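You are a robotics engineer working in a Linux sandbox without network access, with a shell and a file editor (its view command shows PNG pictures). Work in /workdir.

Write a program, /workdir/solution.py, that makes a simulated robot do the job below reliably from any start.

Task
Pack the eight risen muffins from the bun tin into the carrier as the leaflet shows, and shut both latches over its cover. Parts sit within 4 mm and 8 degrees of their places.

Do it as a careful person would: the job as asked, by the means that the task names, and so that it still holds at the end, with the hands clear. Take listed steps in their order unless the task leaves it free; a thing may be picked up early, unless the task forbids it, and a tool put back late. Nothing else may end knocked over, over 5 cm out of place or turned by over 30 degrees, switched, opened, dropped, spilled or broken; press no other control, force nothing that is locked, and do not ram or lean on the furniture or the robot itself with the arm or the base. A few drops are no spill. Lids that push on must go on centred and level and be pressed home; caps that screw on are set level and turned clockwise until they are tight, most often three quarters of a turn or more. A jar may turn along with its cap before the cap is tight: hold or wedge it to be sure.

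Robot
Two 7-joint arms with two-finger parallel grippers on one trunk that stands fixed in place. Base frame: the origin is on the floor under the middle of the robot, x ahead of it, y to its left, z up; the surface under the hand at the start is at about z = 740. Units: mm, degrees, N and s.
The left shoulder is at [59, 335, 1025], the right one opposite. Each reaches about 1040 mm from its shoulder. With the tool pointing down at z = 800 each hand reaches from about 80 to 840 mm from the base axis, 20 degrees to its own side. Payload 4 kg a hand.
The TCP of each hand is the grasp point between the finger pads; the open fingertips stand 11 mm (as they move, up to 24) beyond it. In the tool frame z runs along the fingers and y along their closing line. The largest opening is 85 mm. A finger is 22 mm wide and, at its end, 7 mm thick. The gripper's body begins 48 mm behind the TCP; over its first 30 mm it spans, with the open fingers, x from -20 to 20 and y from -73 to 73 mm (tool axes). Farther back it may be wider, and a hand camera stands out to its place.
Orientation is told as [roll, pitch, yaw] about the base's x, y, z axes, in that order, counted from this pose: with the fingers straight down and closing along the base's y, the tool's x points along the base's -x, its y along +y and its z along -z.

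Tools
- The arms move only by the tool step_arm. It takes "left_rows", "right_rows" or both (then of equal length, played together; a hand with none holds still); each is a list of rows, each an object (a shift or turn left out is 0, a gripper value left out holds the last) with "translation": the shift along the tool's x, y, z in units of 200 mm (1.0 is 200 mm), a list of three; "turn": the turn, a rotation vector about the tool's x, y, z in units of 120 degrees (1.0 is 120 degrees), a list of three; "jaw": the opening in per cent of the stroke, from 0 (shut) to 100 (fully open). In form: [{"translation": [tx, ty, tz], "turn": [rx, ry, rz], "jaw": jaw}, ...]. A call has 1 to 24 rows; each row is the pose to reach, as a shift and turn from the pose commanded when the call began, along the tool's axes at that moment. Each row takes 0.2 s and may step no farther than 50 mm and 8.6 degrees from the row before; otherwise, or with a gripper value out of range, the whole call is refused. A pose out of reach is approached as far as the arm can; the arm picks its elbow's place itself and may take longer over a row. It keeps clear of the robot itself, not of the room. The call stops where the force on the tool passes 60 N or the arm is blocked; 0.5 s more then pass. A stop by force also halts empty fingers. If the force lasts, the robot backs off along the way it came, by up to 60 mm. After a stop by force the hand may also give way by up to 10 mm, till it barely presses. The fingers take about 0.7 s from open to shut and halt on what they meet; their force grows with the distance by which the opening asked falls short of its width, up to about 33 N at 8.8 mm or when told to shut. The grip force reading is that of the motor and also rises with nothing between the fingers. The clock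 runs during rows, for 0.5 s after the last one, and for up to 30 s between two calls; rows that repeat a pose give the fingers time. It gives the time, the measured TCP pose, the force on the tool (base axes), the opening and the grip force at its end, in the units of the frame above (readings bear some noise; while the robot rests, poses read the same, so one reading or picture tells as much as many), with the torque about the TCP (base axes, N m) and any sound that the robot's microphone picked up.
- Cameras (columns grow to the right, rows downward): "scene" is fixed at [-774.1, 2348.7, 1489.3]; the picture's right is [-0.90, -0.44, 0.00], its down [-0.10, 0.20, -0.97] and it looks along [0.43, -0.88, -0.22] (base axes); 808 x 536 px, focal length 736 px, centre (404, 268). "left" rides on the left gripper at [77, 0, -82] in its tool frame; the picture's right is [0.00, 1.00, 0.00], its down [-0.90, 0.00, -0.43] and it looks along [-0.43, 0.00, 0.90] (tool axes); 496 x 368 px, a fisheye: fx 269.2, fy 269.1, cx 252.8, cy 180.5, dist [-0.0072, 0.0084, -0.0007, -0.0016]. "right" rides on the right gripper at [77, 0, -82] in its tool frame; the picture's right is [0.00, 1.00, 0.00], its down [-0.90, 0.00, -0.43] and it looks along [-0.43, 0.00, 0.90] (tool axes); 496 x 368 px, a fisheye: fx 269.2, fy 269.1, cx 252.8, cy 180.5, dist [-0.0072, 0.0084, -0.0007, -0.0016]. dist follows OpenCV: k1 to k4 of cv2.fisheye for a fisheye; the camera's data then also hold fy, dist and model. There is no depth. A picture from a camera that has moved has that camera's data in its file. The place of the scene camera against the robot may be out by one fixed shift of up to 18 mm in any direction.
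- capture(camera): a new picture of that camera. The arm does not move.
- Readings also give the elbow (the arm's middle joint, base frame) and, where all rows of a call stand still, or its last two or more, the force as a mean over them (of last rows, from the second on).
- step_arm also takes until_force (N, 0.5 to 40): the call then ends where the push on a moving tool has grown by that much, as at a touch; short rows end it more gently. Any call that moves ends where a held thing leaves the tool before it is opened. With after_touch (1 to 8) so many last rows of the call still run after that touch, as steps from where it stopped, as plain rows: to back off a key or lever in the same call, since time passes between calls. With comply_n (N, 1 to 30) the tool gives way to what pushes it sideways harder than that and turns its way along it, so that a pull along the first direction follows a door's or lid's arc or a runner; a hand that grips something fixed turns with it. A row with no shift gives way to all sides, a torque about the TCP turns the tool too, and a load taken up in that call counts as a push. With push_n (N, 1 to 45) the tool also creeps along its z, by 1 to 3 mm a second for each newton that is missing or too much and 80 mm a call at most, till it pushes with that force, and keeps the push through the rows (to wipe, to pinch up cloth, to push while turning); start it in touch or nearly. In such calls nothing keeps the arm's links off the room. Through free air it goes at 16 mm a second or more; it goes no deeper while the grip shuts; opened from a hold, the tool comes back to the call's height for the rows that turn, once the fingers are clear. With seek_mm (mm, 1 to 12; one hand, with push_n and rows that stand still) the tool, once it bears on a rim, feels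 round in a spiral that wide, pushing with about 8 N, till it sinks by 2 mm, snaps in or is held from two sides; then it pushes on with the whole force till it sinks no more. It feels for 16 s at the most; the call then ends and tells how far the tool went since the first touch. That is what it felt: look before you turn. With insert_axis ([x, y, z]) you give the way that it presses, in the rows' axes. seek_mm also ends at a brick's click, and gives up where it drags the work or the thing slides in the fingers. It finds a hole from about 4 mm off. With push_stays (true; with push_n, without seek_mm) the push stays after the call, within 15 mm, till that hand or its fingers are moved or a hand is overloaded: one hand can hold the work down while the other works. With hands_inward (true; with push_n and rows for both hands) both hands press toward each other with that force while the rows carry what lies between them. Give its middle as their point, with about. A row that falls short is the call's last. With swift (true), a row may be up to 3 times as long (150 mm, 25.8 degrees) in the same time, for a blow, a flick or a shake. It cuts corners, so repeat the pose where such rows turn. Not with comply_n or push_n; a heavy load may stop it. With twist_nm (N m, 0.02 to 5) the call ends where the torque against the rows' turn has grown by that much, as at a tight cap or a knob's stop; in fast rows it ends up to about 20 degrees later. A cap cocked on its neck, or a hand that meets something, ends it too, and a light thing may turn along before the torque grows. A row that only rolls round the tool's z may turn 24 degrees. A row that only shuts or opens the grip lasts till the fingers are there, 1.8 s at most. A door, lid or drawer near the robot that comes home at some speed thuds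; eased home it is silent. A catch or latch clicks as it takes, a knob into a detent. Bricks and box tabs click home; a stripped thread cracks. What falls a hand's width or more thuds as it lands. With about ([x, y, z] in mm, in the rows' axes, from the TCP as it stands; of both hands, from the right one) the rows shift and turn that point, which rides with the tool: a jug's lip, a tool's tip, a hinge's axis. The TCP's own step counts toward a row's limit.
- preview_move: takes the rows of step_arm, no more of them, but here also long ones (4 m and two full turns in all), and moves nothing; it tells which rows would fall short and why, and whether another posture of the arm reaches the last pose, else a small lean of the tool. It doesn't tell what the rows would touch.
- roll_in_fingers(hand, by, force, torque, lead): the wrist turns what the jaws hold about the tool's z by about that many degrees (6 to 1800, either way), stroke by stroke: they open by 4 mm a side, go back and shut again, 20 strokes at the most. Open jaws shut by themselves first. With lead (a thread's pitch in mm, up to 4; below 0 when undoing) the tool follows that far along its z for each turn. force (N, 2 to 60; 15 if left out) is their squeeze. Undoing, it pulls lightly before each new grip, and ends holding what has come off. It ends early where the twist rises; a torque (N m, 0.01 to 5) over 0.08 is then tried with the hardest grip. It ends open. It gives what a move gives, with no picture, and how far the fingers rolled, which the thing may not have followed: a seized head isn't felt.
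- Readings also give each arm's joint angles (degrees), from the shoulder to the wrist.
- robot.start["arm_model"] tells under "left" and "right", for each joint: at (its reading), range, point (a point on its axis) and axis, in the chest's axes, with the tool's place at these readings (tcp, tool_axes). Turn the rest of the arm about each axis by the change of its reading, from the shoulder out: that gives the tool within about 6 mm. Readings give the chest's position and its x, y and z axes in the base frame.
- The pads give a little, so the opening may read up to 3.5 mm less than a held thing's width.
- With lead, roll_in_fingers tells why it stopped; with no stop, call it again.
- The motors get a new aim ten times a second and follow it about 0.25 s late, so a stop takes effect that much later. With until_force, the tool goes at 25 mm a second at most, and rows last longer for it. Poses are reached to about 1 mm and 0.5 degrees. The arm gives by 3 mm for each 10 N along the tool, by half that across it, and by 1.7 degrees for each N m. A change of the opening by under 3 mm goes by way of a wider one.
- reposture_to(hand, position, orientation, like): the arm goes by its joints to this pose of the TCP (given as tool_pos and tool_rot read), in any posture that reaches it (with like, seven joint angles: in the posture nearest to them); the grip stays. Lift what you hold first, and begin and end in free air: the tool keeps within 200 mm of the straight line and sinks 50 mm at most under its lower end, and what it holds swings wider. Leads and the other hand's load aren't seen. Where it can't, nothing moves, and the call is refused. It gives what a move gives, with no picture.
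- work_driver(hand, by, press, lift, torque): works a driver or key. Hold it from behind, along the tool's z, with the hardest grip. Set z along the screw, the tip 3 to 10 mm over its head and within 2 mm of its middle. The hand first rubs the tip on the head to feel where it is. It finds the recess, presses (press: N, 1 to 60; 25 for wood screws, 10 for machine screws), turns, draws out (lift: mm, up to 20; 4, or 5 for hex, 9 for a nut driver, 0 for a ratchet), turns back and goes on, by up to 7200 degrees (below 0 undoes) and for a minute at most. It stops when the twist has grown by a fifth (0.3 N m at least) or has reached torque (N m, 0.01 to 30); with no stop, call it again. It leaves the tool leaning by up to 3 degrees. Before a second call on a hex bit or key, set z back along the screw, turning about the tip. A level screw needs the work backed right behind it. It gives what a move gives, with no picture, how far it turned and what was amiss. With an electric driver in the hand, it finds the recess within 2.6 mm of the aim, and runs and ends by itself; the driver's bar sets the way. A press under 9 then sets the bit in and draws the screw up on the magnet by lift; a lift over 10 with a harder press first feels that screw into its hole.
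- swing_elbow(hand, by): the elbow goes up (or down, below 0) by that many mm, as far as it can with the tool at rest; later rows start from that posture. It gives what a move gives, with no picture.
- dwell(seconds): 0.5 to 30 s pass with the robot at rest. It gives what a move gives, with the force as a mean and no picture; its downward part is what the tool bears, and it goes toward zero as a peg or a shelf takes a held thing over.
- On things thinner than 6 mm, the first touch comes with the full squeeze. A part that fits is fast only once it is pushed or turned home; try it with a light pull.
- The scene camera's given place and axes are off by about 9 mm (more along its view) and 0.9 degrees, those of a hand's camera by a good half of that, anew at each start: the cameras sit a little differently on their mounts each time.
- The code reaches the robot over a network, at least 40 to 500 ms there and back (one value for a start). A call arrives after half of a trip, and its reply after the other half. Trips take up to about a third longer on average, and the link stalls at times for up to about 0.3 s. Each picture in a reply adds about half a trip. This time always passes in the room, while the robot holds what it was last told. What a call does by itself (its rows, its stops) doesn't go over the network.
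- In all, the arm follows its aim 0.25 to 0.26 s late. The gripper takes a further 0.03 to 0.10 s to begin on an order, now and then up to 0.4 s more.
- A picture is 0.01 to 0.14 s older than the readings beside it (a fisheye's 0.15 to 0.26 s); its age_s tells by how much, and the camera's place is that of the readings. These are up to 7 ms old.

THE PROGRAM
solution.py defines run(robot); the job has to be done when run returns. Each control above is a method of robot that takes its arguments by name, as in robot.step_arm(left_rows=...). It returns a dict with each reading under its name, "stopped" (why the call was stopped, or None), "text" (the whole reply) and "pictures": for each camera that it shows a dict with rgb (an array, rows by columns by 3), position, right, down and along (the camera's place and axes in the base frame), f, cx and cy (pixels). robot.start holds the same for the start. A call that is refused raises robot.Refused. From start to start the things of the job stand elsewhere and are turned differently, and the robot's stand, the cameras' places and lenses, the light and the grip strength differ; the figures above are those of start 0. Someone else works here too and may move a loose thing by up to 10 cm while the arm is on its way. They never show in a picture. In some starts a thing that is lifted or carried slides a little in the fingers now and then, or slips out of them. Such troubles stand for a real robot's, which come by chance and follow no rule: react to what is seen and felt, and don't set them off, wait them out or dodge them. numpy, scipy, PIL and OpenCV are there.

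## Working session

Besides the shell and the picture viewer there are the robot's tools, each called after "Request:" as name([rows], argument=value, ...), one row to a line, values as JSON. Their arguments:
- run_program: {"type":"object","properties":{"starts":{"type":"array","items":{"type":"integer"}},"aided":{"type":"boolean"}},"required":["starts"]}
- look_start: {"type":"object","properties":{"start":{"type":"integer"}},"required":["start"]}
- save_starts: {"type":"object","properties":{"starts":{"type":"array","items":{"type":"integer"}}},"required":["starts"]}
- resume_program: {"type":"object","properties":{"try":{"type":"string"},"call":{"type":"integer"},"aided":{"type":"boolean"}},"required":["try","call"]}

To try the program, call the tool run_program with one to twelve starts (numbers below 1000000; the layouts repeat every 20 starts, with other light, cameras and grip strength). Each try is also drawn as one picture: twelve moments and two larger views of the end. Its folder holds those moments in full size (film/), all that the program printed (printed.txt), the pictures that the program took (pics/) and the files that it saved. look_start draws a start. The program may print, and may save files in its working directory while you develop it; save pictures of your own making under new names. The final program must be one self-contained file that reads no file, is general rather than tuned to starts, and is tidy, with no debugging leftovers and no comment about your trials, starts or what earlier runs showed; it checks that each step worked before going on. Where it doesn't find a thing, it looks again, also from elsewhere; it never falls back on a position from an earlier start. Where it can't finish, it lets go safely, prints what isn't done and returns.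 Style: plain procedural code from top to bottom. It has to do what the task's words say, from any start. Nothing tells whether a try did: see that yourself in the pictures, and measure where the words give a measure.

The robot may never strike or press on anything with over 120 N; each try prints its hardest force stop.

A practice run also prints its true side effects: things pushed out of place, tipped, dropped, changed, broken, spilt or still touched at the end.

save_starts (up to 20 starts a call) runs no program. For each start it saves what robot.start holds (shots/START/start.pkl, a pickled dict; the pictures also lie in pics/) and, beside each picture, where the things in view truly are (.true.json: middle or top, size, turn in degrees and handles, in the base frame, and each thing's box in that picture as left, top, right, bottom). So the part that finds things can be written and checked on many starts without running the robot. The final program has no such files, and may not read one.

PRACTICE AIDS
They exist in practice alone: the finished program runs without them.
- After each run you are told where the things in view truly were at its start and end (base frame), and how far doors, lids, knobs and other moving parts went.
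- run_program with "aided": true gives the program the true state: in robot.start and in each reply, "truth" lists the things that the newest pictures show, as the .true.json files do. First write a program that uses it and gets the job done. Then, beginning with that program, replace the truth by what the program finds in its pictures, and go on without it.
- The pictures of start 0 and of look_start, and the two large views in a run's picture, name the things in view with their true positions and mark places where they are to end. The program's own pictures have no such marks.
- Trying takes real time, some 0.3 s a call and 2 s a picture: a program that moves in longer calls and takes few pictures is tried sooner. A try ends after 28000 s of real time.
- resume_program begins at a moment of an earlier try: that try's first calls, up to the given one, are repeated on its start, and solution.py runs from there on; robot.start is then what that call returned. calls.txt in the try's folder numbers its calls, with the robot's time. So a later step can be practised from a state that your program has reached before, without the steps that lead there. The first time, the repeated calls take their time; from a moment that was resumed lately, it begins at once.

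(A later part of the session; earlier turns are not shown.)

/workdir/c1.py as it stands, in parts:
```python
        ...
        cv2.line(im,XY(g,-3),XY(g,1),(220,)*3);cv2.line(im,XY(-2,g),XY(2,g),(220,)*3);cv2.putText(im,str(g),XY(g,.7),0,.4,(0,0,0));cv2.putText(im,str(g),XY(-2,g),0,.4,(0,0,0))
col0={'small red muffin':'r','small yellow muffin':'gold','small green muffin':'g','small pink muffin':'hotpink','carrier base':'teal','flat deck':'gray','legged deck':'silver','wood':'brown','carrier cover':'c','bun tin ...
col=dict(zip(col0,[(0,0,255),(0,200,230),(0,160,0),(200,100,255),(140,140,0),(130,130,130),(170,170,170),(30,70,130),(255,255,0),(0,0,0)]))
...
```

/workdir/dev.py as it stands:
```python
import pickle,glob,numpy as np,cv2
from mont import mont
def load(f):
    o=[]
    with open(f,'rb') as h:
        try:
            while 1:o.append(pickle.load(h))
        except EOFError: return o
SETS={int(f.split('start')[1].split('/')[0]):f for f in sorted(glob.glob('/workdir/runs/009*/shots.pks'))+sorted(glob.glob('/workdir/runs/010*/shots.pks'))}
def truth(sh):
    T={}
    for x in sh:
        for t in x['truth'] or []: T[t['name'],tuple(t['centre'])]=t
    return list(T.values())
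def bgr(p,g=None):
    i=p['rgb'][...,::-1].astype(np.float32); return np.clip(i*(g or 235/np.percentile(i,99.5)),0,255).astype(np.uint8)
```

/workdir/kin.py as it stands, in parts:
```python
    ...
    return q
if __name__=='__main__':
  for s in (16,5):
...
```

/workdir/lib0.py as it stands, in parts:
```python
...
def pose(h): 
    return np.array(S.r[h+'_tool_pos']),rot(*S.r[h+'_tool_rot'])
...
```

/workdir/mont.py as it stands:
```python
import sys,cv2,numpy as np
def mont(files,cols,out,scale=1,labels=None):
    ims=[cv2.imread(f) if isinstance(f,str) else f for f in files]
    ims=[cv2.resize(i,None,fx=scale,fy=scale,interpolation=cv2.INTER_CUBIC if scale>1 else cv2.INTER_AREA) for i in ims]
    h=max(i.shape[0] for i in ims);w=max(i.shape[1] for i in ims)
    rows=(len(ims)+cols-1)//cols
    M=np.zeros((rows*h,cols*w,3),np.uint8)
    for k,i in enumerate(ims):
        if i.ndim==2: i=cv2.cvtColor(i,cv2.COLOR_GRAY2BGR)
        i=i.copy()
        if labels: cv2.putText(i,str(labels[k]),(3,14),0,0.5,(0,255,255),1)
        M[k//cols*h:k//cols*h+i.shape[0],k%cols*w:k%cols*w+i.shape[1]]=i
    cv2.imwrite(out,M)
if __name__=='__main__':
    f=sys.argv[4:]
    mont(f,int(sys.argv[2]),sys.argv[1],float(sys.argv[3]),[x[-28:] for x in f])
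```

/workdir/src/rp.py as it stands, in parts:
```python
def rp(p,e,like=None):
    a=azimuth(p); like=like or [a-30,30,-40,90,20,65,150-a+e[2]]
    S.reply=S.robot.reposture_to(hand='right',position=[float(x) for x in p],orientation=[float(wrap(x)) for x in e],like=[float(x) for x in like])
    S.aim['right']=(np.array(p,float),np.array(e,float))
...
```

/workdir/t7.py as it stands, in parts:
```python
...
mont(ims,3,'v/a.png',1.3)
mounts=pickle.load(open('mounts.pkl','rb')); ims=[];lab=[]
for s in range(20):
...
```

View /workdir/v/a.png

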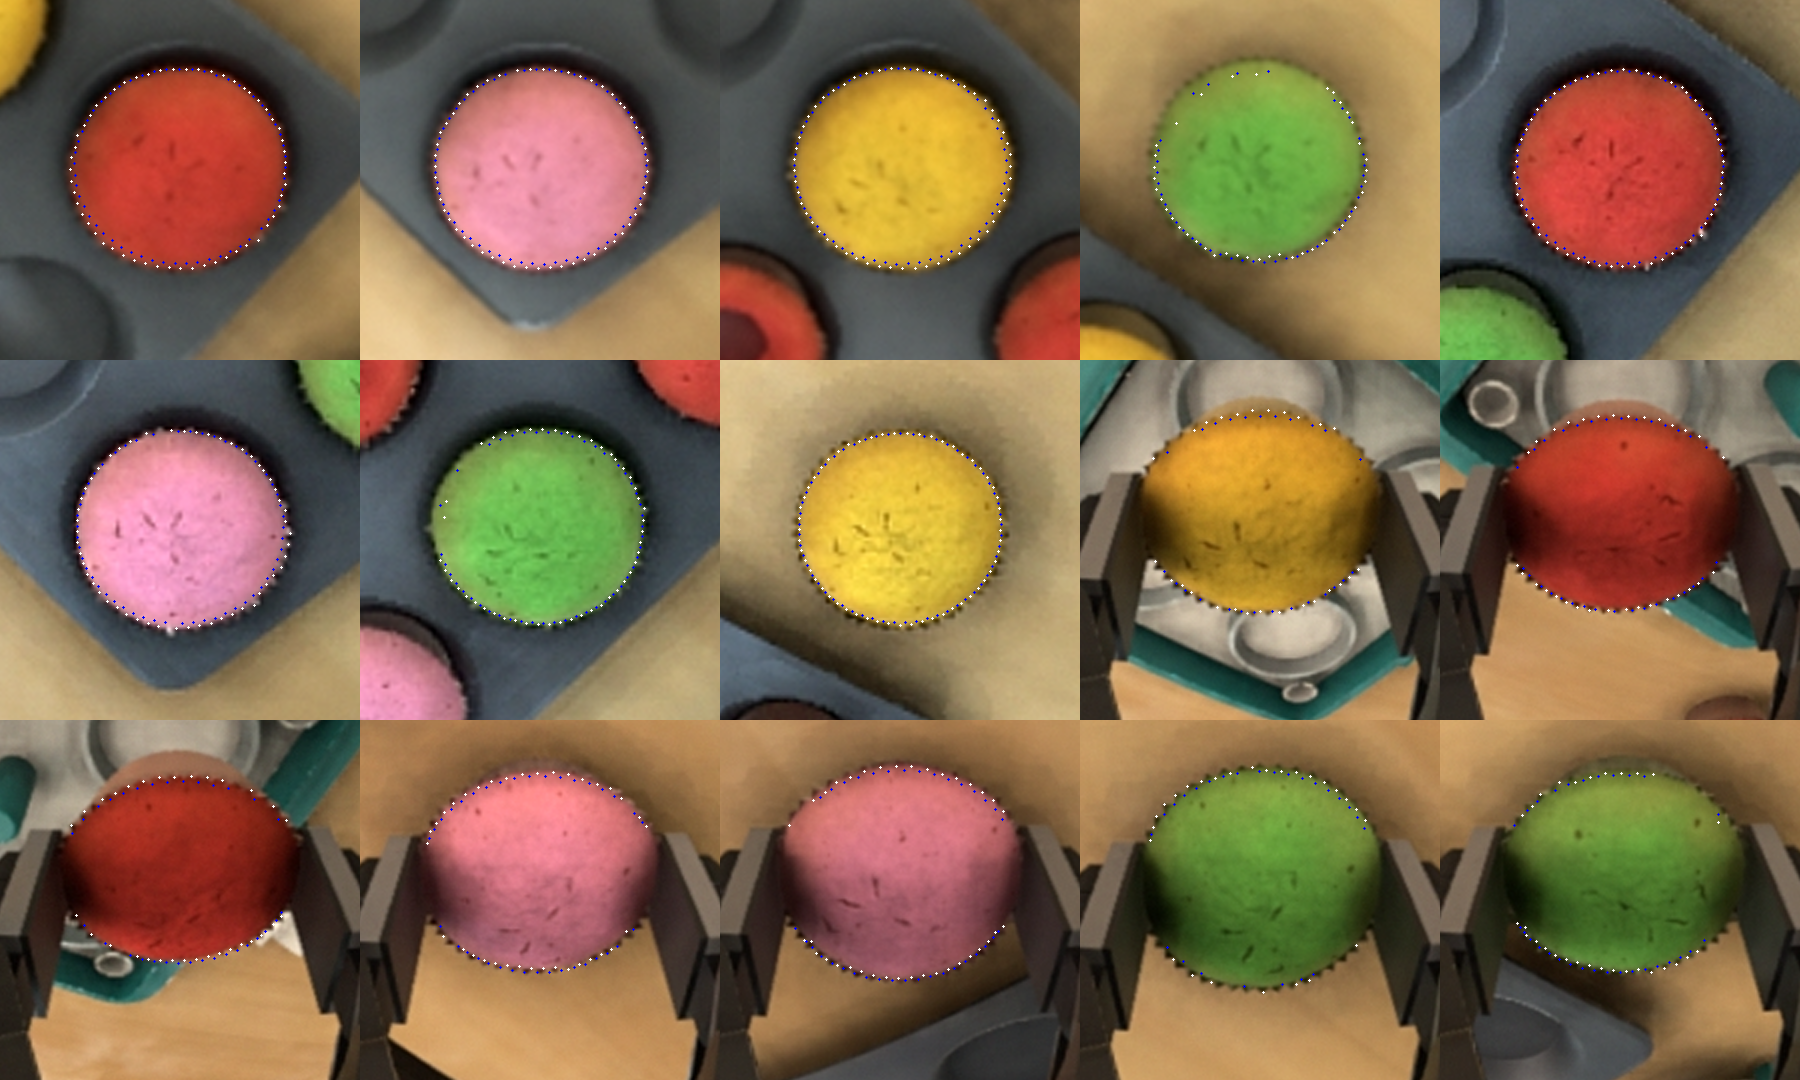

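```bash
cd /workdir; cp -r src src_old
cat > src/head.py <<'E'
"""Pack eight risen muffins into the two-deck carrier, put its cover on and shut both latches.

The right hand does all the work and finds everything with its own camera.
A tool pose is (x, y, z, roll, pitch, yaw). The pose of a thing is the middle of its foot,
its yaw, and its tilts about x and y. Millimetres and degrees throughout.
"""
import types

import cv2
import numpy as np
from scipy.optimize import least_squares
from scipy.spatial.transform import Rotation

TABLE = 740.0
UP = np.array([0.0, 0.0, 1.0])
SHOULDER = np.array([59.0, -335.0, 1025.0])
CAMERA = np.array([77.0, 0.0, -82.0])
COLOURS = ('yellow', 'red', 'pink', 'green')
DECKS = {'flat deck': 3.5, 'legged deck': 50.0}  # height of the plate

S = types.SimpleNamespace()  # what is known of the robot and the room


# ---------------------------------------------------------------- geometry

def wrap(angle, period=360.0):
    return (angle + period / 2) % period - period / 2


def raised(pose, dz):
    return pose + [0, 0, dz, 0, 0, 0]


def rot(pose):
    """Axes of the tool at a tool pose, as columns."""
    return Rotation.from_euler('xyz', pose[3:], degrees=True).as_matrix() * [-1, 1, -1]


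def turned(q):
    """Axes of a thing at its pose, as columns."""
    return cv2.Rodrigues(np.radians([q[4], q[5], 0.0]))[0] @ cv2.Rodrigues(np.radians([0.0, 0.0, q[3]]))[0]


def put(points, q):
    return np.asarray(points) @ turned(q).T + q[:3]


def slab(half_u, half_v, corner, *heights):
    a = np.radians([90 * k + d for k in range(4) for d in (0.01, 22.5, 45, 67.5, 89.99)])
    u = np.sign(np.cos(a)) * (half_u - corner) + corner * np.cos(a)
    v = np.sign(np.sin(a)) * (half_v - corner) + corner * np.sin(a)
    return np.vstack([np.c_[u, v, np.full(len(a), z)] for z in heights])


def lathe(*profile):
    a = np.radians(np.arange(0, 360, 10))
    return np.vstack([np.c_[r * np.cos(a), r * np.sin(a), np.full(len(a), z)] for r, z in profile])


def fingertip(gap):
    """How far the fingertips stand beyond the TCP."""
    return np.interp(gap, [0, 13, 34, 53, 59, 85], [23.9, 24.3, 23.1, 20.3, 19.2, 10.9])
E
cat > src/vision.py <<'E'


# ---------------------------------------------------------------- camera and colours

def camera(view, mount=None):
    """Place and axes of the hand camera, corrected by the error of its mount."""
    mount = S.mount if mount is None else mount
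    return view['position'] + mount[:3] @ view['axes'], cv2.Rodrigues(np.radians(mount[3:]))[0] @ view['axes']


def project(view, points, mount=None):
    centre, axes = camera(view, mount)
    q = (points - centre) @ axes.T
    r = np.hypot(q[..., 0], q[..., 1]) + 1e-9
    t = np.minimum(np.arctan2(r, q[..., 2]), 1.4)
    s = t * np.polyval([*view['dist'][::-1], 1], t * t) / r
    return np.stack([view['cx'] + view['f'] * s * q[..., 0], view['cy'] + view['fy'] * s * q[..., 1]], -1)


def sample(image, pixels):
    pixels = pixels.astype(np.float32)
    return cv2.remap(image, pixels[..., 0], pixels[..., 1], cv2.INTER_LINEAR)


def without(view, points, grow=3):
    """The view with all that lies behind the hull of these points marked as not seen."""
    points = np.vstack([points, (points[::3, None] + points[::4]).reshape(-1, 3) / 2])
    hull, seen = cv2.convexHull(project(view, points).astype(np.int32)), view['seen'].copy()
    cv2.fillConvexPoly(seen, hull, 0)
    cv2.polylines(seen, [hull], True, 0, 2 * grow)
    return dict(view, seen=seen)


def make_view(picture, pose, gap):
    u, _, vt = np.linalg.svd(np.array([picture['right'], picture['down'], picture['along']]))
    view = dict(picture, axes=u @ vt, position=np.array(picture['position'], float), pose=pose, masks={},
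                rgb=picture['rgb'].astype(np.float32), seen=np.zeros(picture['rgb'].shape[:2], np.float32))
    view['seen'][4:-30, 8:-8] = 1
    end = fingertip(gap)
    for side in (-1, 1):
        for xs, ys, zs in (((-12, 12), (gap / 2, gap / 2 + 8), (end - 40, end)),
                           ((-14, 14), (gap / 2, gap / 2 + 22), (end - 65, end - 37)),
                           ((-20, 20), (15, gap / 4 + 52), (-78, end - 60))):
            box = np.array([[x, side * y, z] for x in xs for y in ys for z in zs])
            view = without(view, pose[:3] + box @ rot(pose).T)
    return view


def balance(views):
    """Gains that bring the wooden table to a fixed colour, whatever the light."""
    pixels = np.concatenate([view['rgb'][20:200:3, 100:400:3].reshape(-1, 3) for view in views]) + 1
    wood = (pixels[:, 0] > 1.3 * pixels[:, 2]) & (pixels[:, 0] > 1.05 * pixels[:, 1]) & (pixels.sum(1) > 80)
    return (np.array([170, 135, 88]) / np.median(pixels[wood], 0)).astype(np.float32)


def is_colour(rgb, colour):
    r, g, b = np.moveaxis(rgb * S.gain + 2, -1, 0)
    warm, cold = np.log(r / g), np.log(b / g)
    if colour == 'teal':
        return (warm < -0.25) & (cold > -0.4) & (cold < 0.15) & (g > 15)
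    if colour == 'green':
        return (warm < 0.06) & (cold < -0.55) & (g > 30)
    if colour == 'yellow':
        return (warm > 0.07) & (warm < 0.55) & (cold < -0.8) & (g > 40)
    if colour == 'red':
        return (warm > 0.8) & (cold < 0.1) & (r > 50)
    if colour == 'pink':
        return (warm > 0.34) & (warm < 0.85) & (cold > -0.1) & (r > 60)
    if colour == 'grey':
        return (warm > -0.4) & (warm < 0.15) & (cold > -0.2) & (g < 130)
    return (np.abs(warm - 0.02) < 0.15) & (cold > -0.27) & (cold < 0.05) & (g > 70)


def mask(view, colour):
    if colour not in view['masks']:
        view['masks'][colour] = np.float32(is_colour(cv2.GaussianBlur(view['rgb'], (3, 3), 0.7), colour))
    return view['masks'][colour]


def share(views, colour, points):
    """How much of what is seen at these points has the colour; None if they are out of sight."""
    pixels = [project(view, points[None]) for view in views]
    seen = [sample(view['seen'], at) for view, at in zip(views, pixels)]
    if np.sum(seen) < len(points) / 2:
        return None
    return np.sum([w * sample(mask(view, colour), at) for view, at, w in zip(views, pixels, seen)]) / np.sum(seen)


# ---------------------------------------------------------------- coarse search by templates

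def layers(name, u, v):
    """Template of a thing, seen from above: (colour, height, where it is, where it is not, weight)."""
    if name == 'leaflet':
        v, foot = np.abs(v), (u > 0) & (u < 40)
        return [('white', 3, foot & (v < 205), (u < 0) & (u > -20) & (v < 205), 0.6),
                ('white', 3, foot & (v < 205) & (v > 150), foot & (v > 222) & (v < 260), 0.4)]
    u, v = np.abs(u), np.abs(v)
    square, r = np.maximum(u, v), np.hypot(u, v)
    if name == 'base':
        return [('teal', 14, (square > 82) & (square < 93) & (r < 122), (square > 99) & (square < 111), 0.75),
                ('white', 15, (u > 106) & (u < 127) & (v < 17), (v > 106) & (v < 127) & (u < 17), 0.25)]
    if name in DECKS:
        return [('white', DECKS[name], (square < 75) & (square > 62), (square > 81) & (square < 92), 0.7),
                ('teal', DECKS[name] + 24, r < 7, (r > 16) & (r < 30), 0.3)]
    if name == 'cover':
        return [('teal', 118, (u < 45) & (v < 6), ((u > 53) | (v > 13)) & (u < 66) & (v < 28), 1.0)]
    if name == 'tin':
        return [('grey', 14, (square > 98) & (square < 111), (square > 120) & (square < 133), 1.0)]
    return [(name, 25, r < 22, (r > 31) & (r < 38), 1.0)]


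TEMPLATES = {  # half the width, the size of a cell, the yaws to try
    'leaflet': (270, 5, range(-24, 25, 3)), 'tin': (190, 5, range(0, 90, 3)),
    'base': (160, 3, range(0, 180, 3)), 'cover': (72, 3, range(0, 180, 3)),
    **dict.fromkeys(DECKS, (132, 3, range(0, 90, 3))), **dict.fromkeys(COLOURS, (39, 3, [0]))}


def chart(views, colour, grid, z):
    """Map of a colour on a level plane: 1 where it is seen, -1 where it is not, 0 where unknown."""
    points = np.dstack([grid, np.full(grid.shape[:2], z)])
    total, weight = np.zeros(grid.shape[:2], np.float32), np.full(grid.shape[:2], 0.003, np.float32)
    for view in views:
        pixels, ray = project(view, points), points - camera(view)[0]
        w = sample(view['seen'], pixels) * np.float32(ray[..., 2] ** 2 / np.sum(ray * ray, -1)) ** 3
        total += w * (2 * sample(mask(view, colour), pixels) - 1)
        weight += w
    return total / weight


def search(name, views, area, foot=TABLE, least=0.64):
    """Poses, best first, at which a thing's template matches in an area (x0, x1, y0, y1)."""
    half, cell, yaws = TEMPLATES[name]
    half //= cell
    xs, ys = (np.arange(a - half * cell, b + (half + 1) * cell, cell) for a, b in (area[:2], area[2:]))
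    grid = np.stack(np.meshgrid(xs, ys), -1)
    x, y = np.meshgrid(*[np.arange(-half, half + 1) * cell] * 2)
    charts = [chart(views, colour, grid, foot + z) for colour, z, *_ in layers(name, x, y)]
    scores = []
    for a in np.radians(yaws):
        parts = layers(name, x * np.cos(a) + y * np.sin(a), y * np.cos(a) - x * np.sin(a))
        kernels = [np.float32(w / 2 * (on / on.sum() - off / off.sum())) for _, _, on, off, w in parts]
        scores.append(sum(cv2.matchTemplate(found, kernel, cv2.TM_CCORR) for found, kernel in zip(charts, kernels)))
    best, turn, grid = np.max(scores, 0), np.argmax(scores, 0), grid[half:-half, half:-half]
    matches = []
    while best.max() > least:
        i = np.unravel_index(best.argmax(), best.shape)
        S.scores.append(best[i])  #dev
        matches.append(np.array([*grid[i], foot, yaws[turn[i]], 0.0, 0.0]))
        best[np.linalg.norm(grid - grid[i], axis=-1) < (45 if name in COLOURS else 140)] = -2
    return matches


def is_sunken(views, q):
    """A sunken muffin has a dark crater where a risen one has its dome."""
    middle, ring = put(lathe((2, 22), (5, 22)), q), put(lathe((19, 23), (21, 23)), q)
    ratios = []
    for view in views:
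        pixels = [project(view, points[None]) for points in (middle, ring)]
        if min(sample(view['seen'], at).mean() for at in pixels) > 0.7:
            ratios.append(np.divide(*[np.median(sample(view['rgb'], at).max(-1)) + 1 for at in pixels]))
    S.ratio = ratios  #dev
    return bool(ratios) and np.median(ratios) < 0.7


# ---------------------------------------------------------------- fine fit of outlines

DOME = lathe((26.7, 22), (24, 26), (18, 30), (8, 33))
OUTLINES = {  # colour, and the points whose hull is seen in that colour
    'base': ('teal', np.vstack([slab(94.8, 94.8, 20, 0, 15.5), slab(86, 86, 8, 23)])),
    'flat deck': ('white', slab(77.75, 77.75, 6, 0, 3.5)),
    'legged deck': ('white', slab(77.75, 77.75, 6, 48, 50)),
    'cover': ('teal', slab(47.2, 7.4, 1, 111, 121)),
    **{colour: (colour, DOME) for colour in COLOURS},
    **{colour + ' in case': (colour, np.vstack([DOME, lathe((22.5, 0))])) for colour in COLOURS}}


def edges(view, name, q, reach):
    """Look for the outline within reach (pixels) of where the pose puts it.

    Gives the points of the shape, the pixels found for them, their normals and how many were in sight."""
    colour, shape = OUTLINES[name]
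    rays = put(shape, q) - camera(view)[0]
    plane = np.linalg.svd(rays.mean(0)[None])[2]
    flat = np.float32(1000 * (rays @ plane[1:].T) / (rays @ plane[:1].T))
    hull = cv2.convexHull(flat, returnPoints=False).ravel()
    a, b = shape[hull], shape[np.roll(hull, -1)]
    length = np.linalg.norm(b - a, axis=1) + 1e-9
    ends = np.cumsum(length)
    at = np.arange(0.5, ends[-1], 3.0 if ends[-1] > 300 else 1.5)
    k = np.searchsorted(ends, at)
    along = (b - a)[k] / length[k, None]
    points = b[k] - along * (ends[k] - at)[:, None]
    pixels = project(view, put(points, q))
    tangent = project(view, put(points + 0.1 * along, q)) - pixels
    tangent /= np.linalg.norm(tangent, axis=1)[:, None] + 1e-9
    normal = tangent[:, ::-1] * [1, -1]
    normal *= np.sign(np.sum(normal * (pixels - project(view, put(shape.mean(0), q))), 1))[:, None]
    steps = np.arange(-reach - 2.5, reach + 2.6, 0.5)
    across = pixels[:, None] + normal[:, None] * steps[:, None]
    profile = sum(sample(view['rgb'], across + shift * tangent[:, None]) for shift in (-1, 0, 1)) / 3
    slope = cv2.GaussianBlur(np.linalg.norm((profile[:, :-2] - profile[:, 2:]) * S.gain, axis=-1), (5, 1), 1.0)
    inside = is_colour(profile, colour)
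    leaves = 1.0 * (inside[:, :-10] & ~inside[:, 10:])
    if name.endswith('in case'):
        deck = is_colour(profile, 'white')
        leaves = np.where(points[:, 2:] < 15, ~deck[:, :-10] & deck[:, 10:], leaves)
    merit = leaves * slope[:, 4:-4]
    rows, best = np.arange(len(points)), merit.argmax(1) + 4
    before, peak, after = (slope[rows, best + d] for d in (-1, 0, 1))
    offset = steps[best + 1] + 0.25 * (before - after) / np.minimum(before - 2 * peak + after, -1e-6)
    in_sight = sample(view['seen'], across)[rows, np.where(merit.max(1) > 0, best + 1, len(steps) // 2)] > 0.99
    good = in_sight & (merit.max(1) > 4) & (peak >= before) & (peak >= after)
    return points[good], (pixels + normal * offset[:, None])[good], normal[good], in_sight.sum()


def fit(name, q, views, slack, reaches=(9, 5, 3, 2), calibrate=False):
    """Fit a pose to the outlines in the views; gives it with the share of the visible outline that matches.

    Slack tells how freely each of its six values may change. To calibrate, the camera's mount is fitted too."""
    q0, mount0 = np.array(q, float), S.mount
    slack = np.diag(slack) if np.ndim(slack) == 1 else slack
    give = np.r_[slack, np.zeros((6, 6))][:, slack.any(0)]
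    if calibrate:
        give = np.c_[give, np.diag([0, 0, 0, 0, 0, 0, 5, 5, 5, 0.6, 0.6, 0.6])[:, 6:]]

    def unpack(x):
        return np.split(np.r_[q0, mount0] + give @ x, 2)

    def misses(x):
        q, mount = unpack(x)
        return np.concatenate([np.sum((project(view, put(points, q), mount) - pixels) * normal, 1)
                               for view, (points, pixels, normal, _) in zip(views, found)])

    x = np.zeros(give.shape[1])
    for reach in reaches:
        found = [edges(view, name, q, reach) for view in views]
        x = least_squares(lambda x: np.r_[reach / 10 * np.arcsinh(misses(x) * 10 / reach), x], x, max_nfev=12).x
        q, S.mount = unpack(x)
    return q, np.sum(np.abs(misses(x)) < 1.0) / max(sum(f[3] for f in found), 30)
E
cat > t4.py <<'E'
from dev import *
import time
np.set_printoptions(suppress=True,linewidth=200)
exec(open('src/head.py').read()+open('src/vision.py').read()); S.scores=[]
def prep(s,tags=None):
    sh=load(SETS[s]); S.mount=np.zeros(6)
    V=[dict(make_view(x['pic'],np.r_[x['pose'][0],x['pose'][1]],x['gap']),tag=x['tag']) for x in sh]; S.gain=balance(V[:6]); return sh,V,truth(sh)
NM={'base':'carrier base','cover':'carrier cover','tin':'bun tin','leaflet':'carrier leaflet'}
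def tr(T,n): return [t for t in T if t['name']==NM.get(n,n if 'deck' in n else f'small {n} muffin')]
def err(q,T,n):
    t=min(tr(T,n),key=lambda t:np.hypot(*(q[:2]-t['centre'][:2])))
    if n=='leaflet':
        a=np.radians(t['yaw']+90); return np.r_[q[:2]-t['centre'][:2]+96*np.array([np.cos(a),np.sin(a)]),wrap(q[3]-t['yaw']-90)]
    return np.r_[q[:2]-t['centre'][:2],0 if n in COLOURS else wrap(q[3]-t['yaw'],90 if n in DECKS or n=='tin' else 180)]
def old(r):
    sh=pickle.load(open(f'runs/{r}_start0/shots.pkl','rb')); S.mount=np.array([-3.9,5.2,4.1,.25,.18,-.19])
    for x in sh: x['pose']=np.r_[x['pose'][0],Rotation.from_matrix(x['pose'][1]@np.diag([-1.,1,-1])).as_euler('xyz',degrees=True)]
    V=[make_view(x['pic'],x['pose'],x['gap']) for x in sh]; S.gain=balance(V[:1]); return sh,V
def draw(v,n,q,half=60,sc=3):
    pts,px,nm,_=edges(v,n,q,3); c=project(v,put(OUTLINES[n][1].mean(0),q))
    im=bgr(v); M=np.array([[sc,0,sc*(half-c[0])],[0,sc,sc*(half-c[1])]]); im=cv2.warpAffine(im,M,(int(2*half*sc),)*2,flags=cv2.INTER_CUBIC)
    for p in px[::2]: cv2.circle(im,tuple((M@[*p,1]).round().astype(int)),1,(255,255,255),-1)
    for p in project(v,put(pts,q))[1::2] if len(pts) else []: cv2.circle(im,tuple((M@[*p,1]).round().astype(int)),1,(255,0,0),-1)
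    return im
if __name__=='__main__':
  mounts=pickle.load(open('mounts.pkl','rb'))
  for s in SETS:
    sh,V,T=prep(s); t0=time.time(); o=''; S.mount=mounts[s]
    for n in ['leaflet','tin','red','green','yellow']:
        S.scores=[]; m=search(n,V[:6],(480,820,-480,100) if n=='leaflet' else (170,780,-900,460),least=0.4)
        o+=' | '+n[:4]
        for sc,q in list(zip(S.scores,m))[:3]:
            o+=' %.2f'%sc
            if n in COLOURS: is_sunken(V[:6],q); o+='(%.2f)'%np.median(S.ratio)
            elif sc==S.scores[0]: o+=str(err(q,T,n).round().astype(int))
    print(s,o,'%.1fs'%(time.time()-t0))
E
python t4.py
```

```text
1  | leaf 0.80[ 0  1 -1] | tin 0.90[0 0 0] | red 1.00(1.05) 0.99(1.08) 0.96(0.46) | gree 1.00(1.07) 0.99(1.07) | yell 1.00(1.02) 1.00(1.07) 2.8s
2  | leaf 0.88[-1  3  0] | tin 0.89[0 0 0] | red 1.00(1.09) 0.99(1.10) 0.96(0.49) | gree 0.99(1.03) 0.98(1.07) | yell 0.99(1.06) 0.99(1.06) 0.9s
3  | leaf 0.84[-2 -3  0] | tin 0.90[0 0 0] | red 1.00(1.04) 0.99(1.04) 0.99(0.47) | gree 1.00(1.09) 0.97(1.09) | yell 1.00(1.07) 0.99(1.06) 0.9s
4  | leaf 0.88[ 0  2 -2] | tin 0.93[0 0 0] | red 1.00(1.09) 0.99(1.08) 0.96(0.52) | gree 0.99(1.06) 0.99(1.06) | yell 1.00(1.06) 1.00(1.06) 0.8s
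10  | leaf 0.83[-1  3  0] | tin 0.90[0 0 0] | red 1.00(1.09) 0.99(1.15) 0.99(0.49) | gree 1.00(1.04) 0.99(1.07) | yell 1.00(1.03) 0.99(1.06) 1.0s
11  | leaf 0.85[ 0 -5  1] | tin 0.91[0 0 0] | red 1.00(1.06) 0.99(1.12) 0.96(0.52) | gree 0.99(1.08) 0.99(1.07) | yell 1.00(1.03) 0.99(1.09) 0.8s
12  | leaf 0.82[1 0 1] 0.48 | tin 0.90[0 0 0] 0.52 | red 0.99(1.10) 0.99(1.08) 0.96(0.49) | gree 0.99(1.06) 0.98(1.05) | yell 1.00(1.06) 0.99(1.07) 0.9s
14  | leaf 0.88[ 1 -6 -1] 0.42 | tin 0.91[0 0 0] | red 1.00(1.09) 0.99(1.09) 0.96(0.46) | gree 1.00(1.07) 1.00(1.07) | yell 1.00(1.06) 0.99(1.03) 0.9s
15  | leaf 0.90[-2 -8  0] 0.41 | tin 0.94[0 0 0] | red 0.99(1.06) 0.98(0.48) 0.96(1.14) | gree 0.99(1.05) 0.98(1.01) | yell 0.99(1.08) 0.99(1.03) 0.8s
16  | leaf 0.83[3 5 0] | tin 0.93[0 0 0] | red 1.00(1.08) 0.99(1.07) 0.99(0.47) | gree 1.00(1.04) 0.99(1.07) | yell 1.00(1.07) 0.99(1.11) 0.9s
18  | leaf 0.83[-2  6  0] | tin 0.90[0 0 0] 0.45 | red 1.00(1.11) 1.00(1.08) 0.94(0.48) | gree 1.00(1.09) 0.99(1.09) | yell 1.00(1.07) 0.99(1.05) 0.8s
19  | leaf 0.90[ 1 -2  0] | tin 0.92[0 0 0] 0.49 | red 1.00(1.10) 1.00(1.10) 0.95(0.48) | gree 1.00(1.06) 1.00(1.06) | yell 1.00(1.06) 0.99(1.07) 0.8s
5  | leaf 0.88[ 2 -1 -1] 0.46 | tin 0.87[0 0 0] | red 1.00(1.05) 0.99(1.07) 0.98(0.49) | gree 0.99(1.07) 0.99(1.03) | yell 1.00(1.08) 1.00(1.05) 0.9s
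6  | leaf 0.88[ 1 -3  1] | tin 0.90[0 0 0] | red 1.00(1.06) 0.99(1.08) 0.97(0.48) | gree 1.00(1.05) 1.00(1.03) | yell 1.00(1.04) 1.00(1.06) 0.8s
7  | leaf 0.85[-1  4 -1] | tin 0.93[0 0 0] | red 1.00(1.07) 1.00(1.07) 0.95(0.46) | gree 1.00(1.06) 0.99(1.06) | yell 1.00(1.05) 1.00(1.03) 0.7s
```

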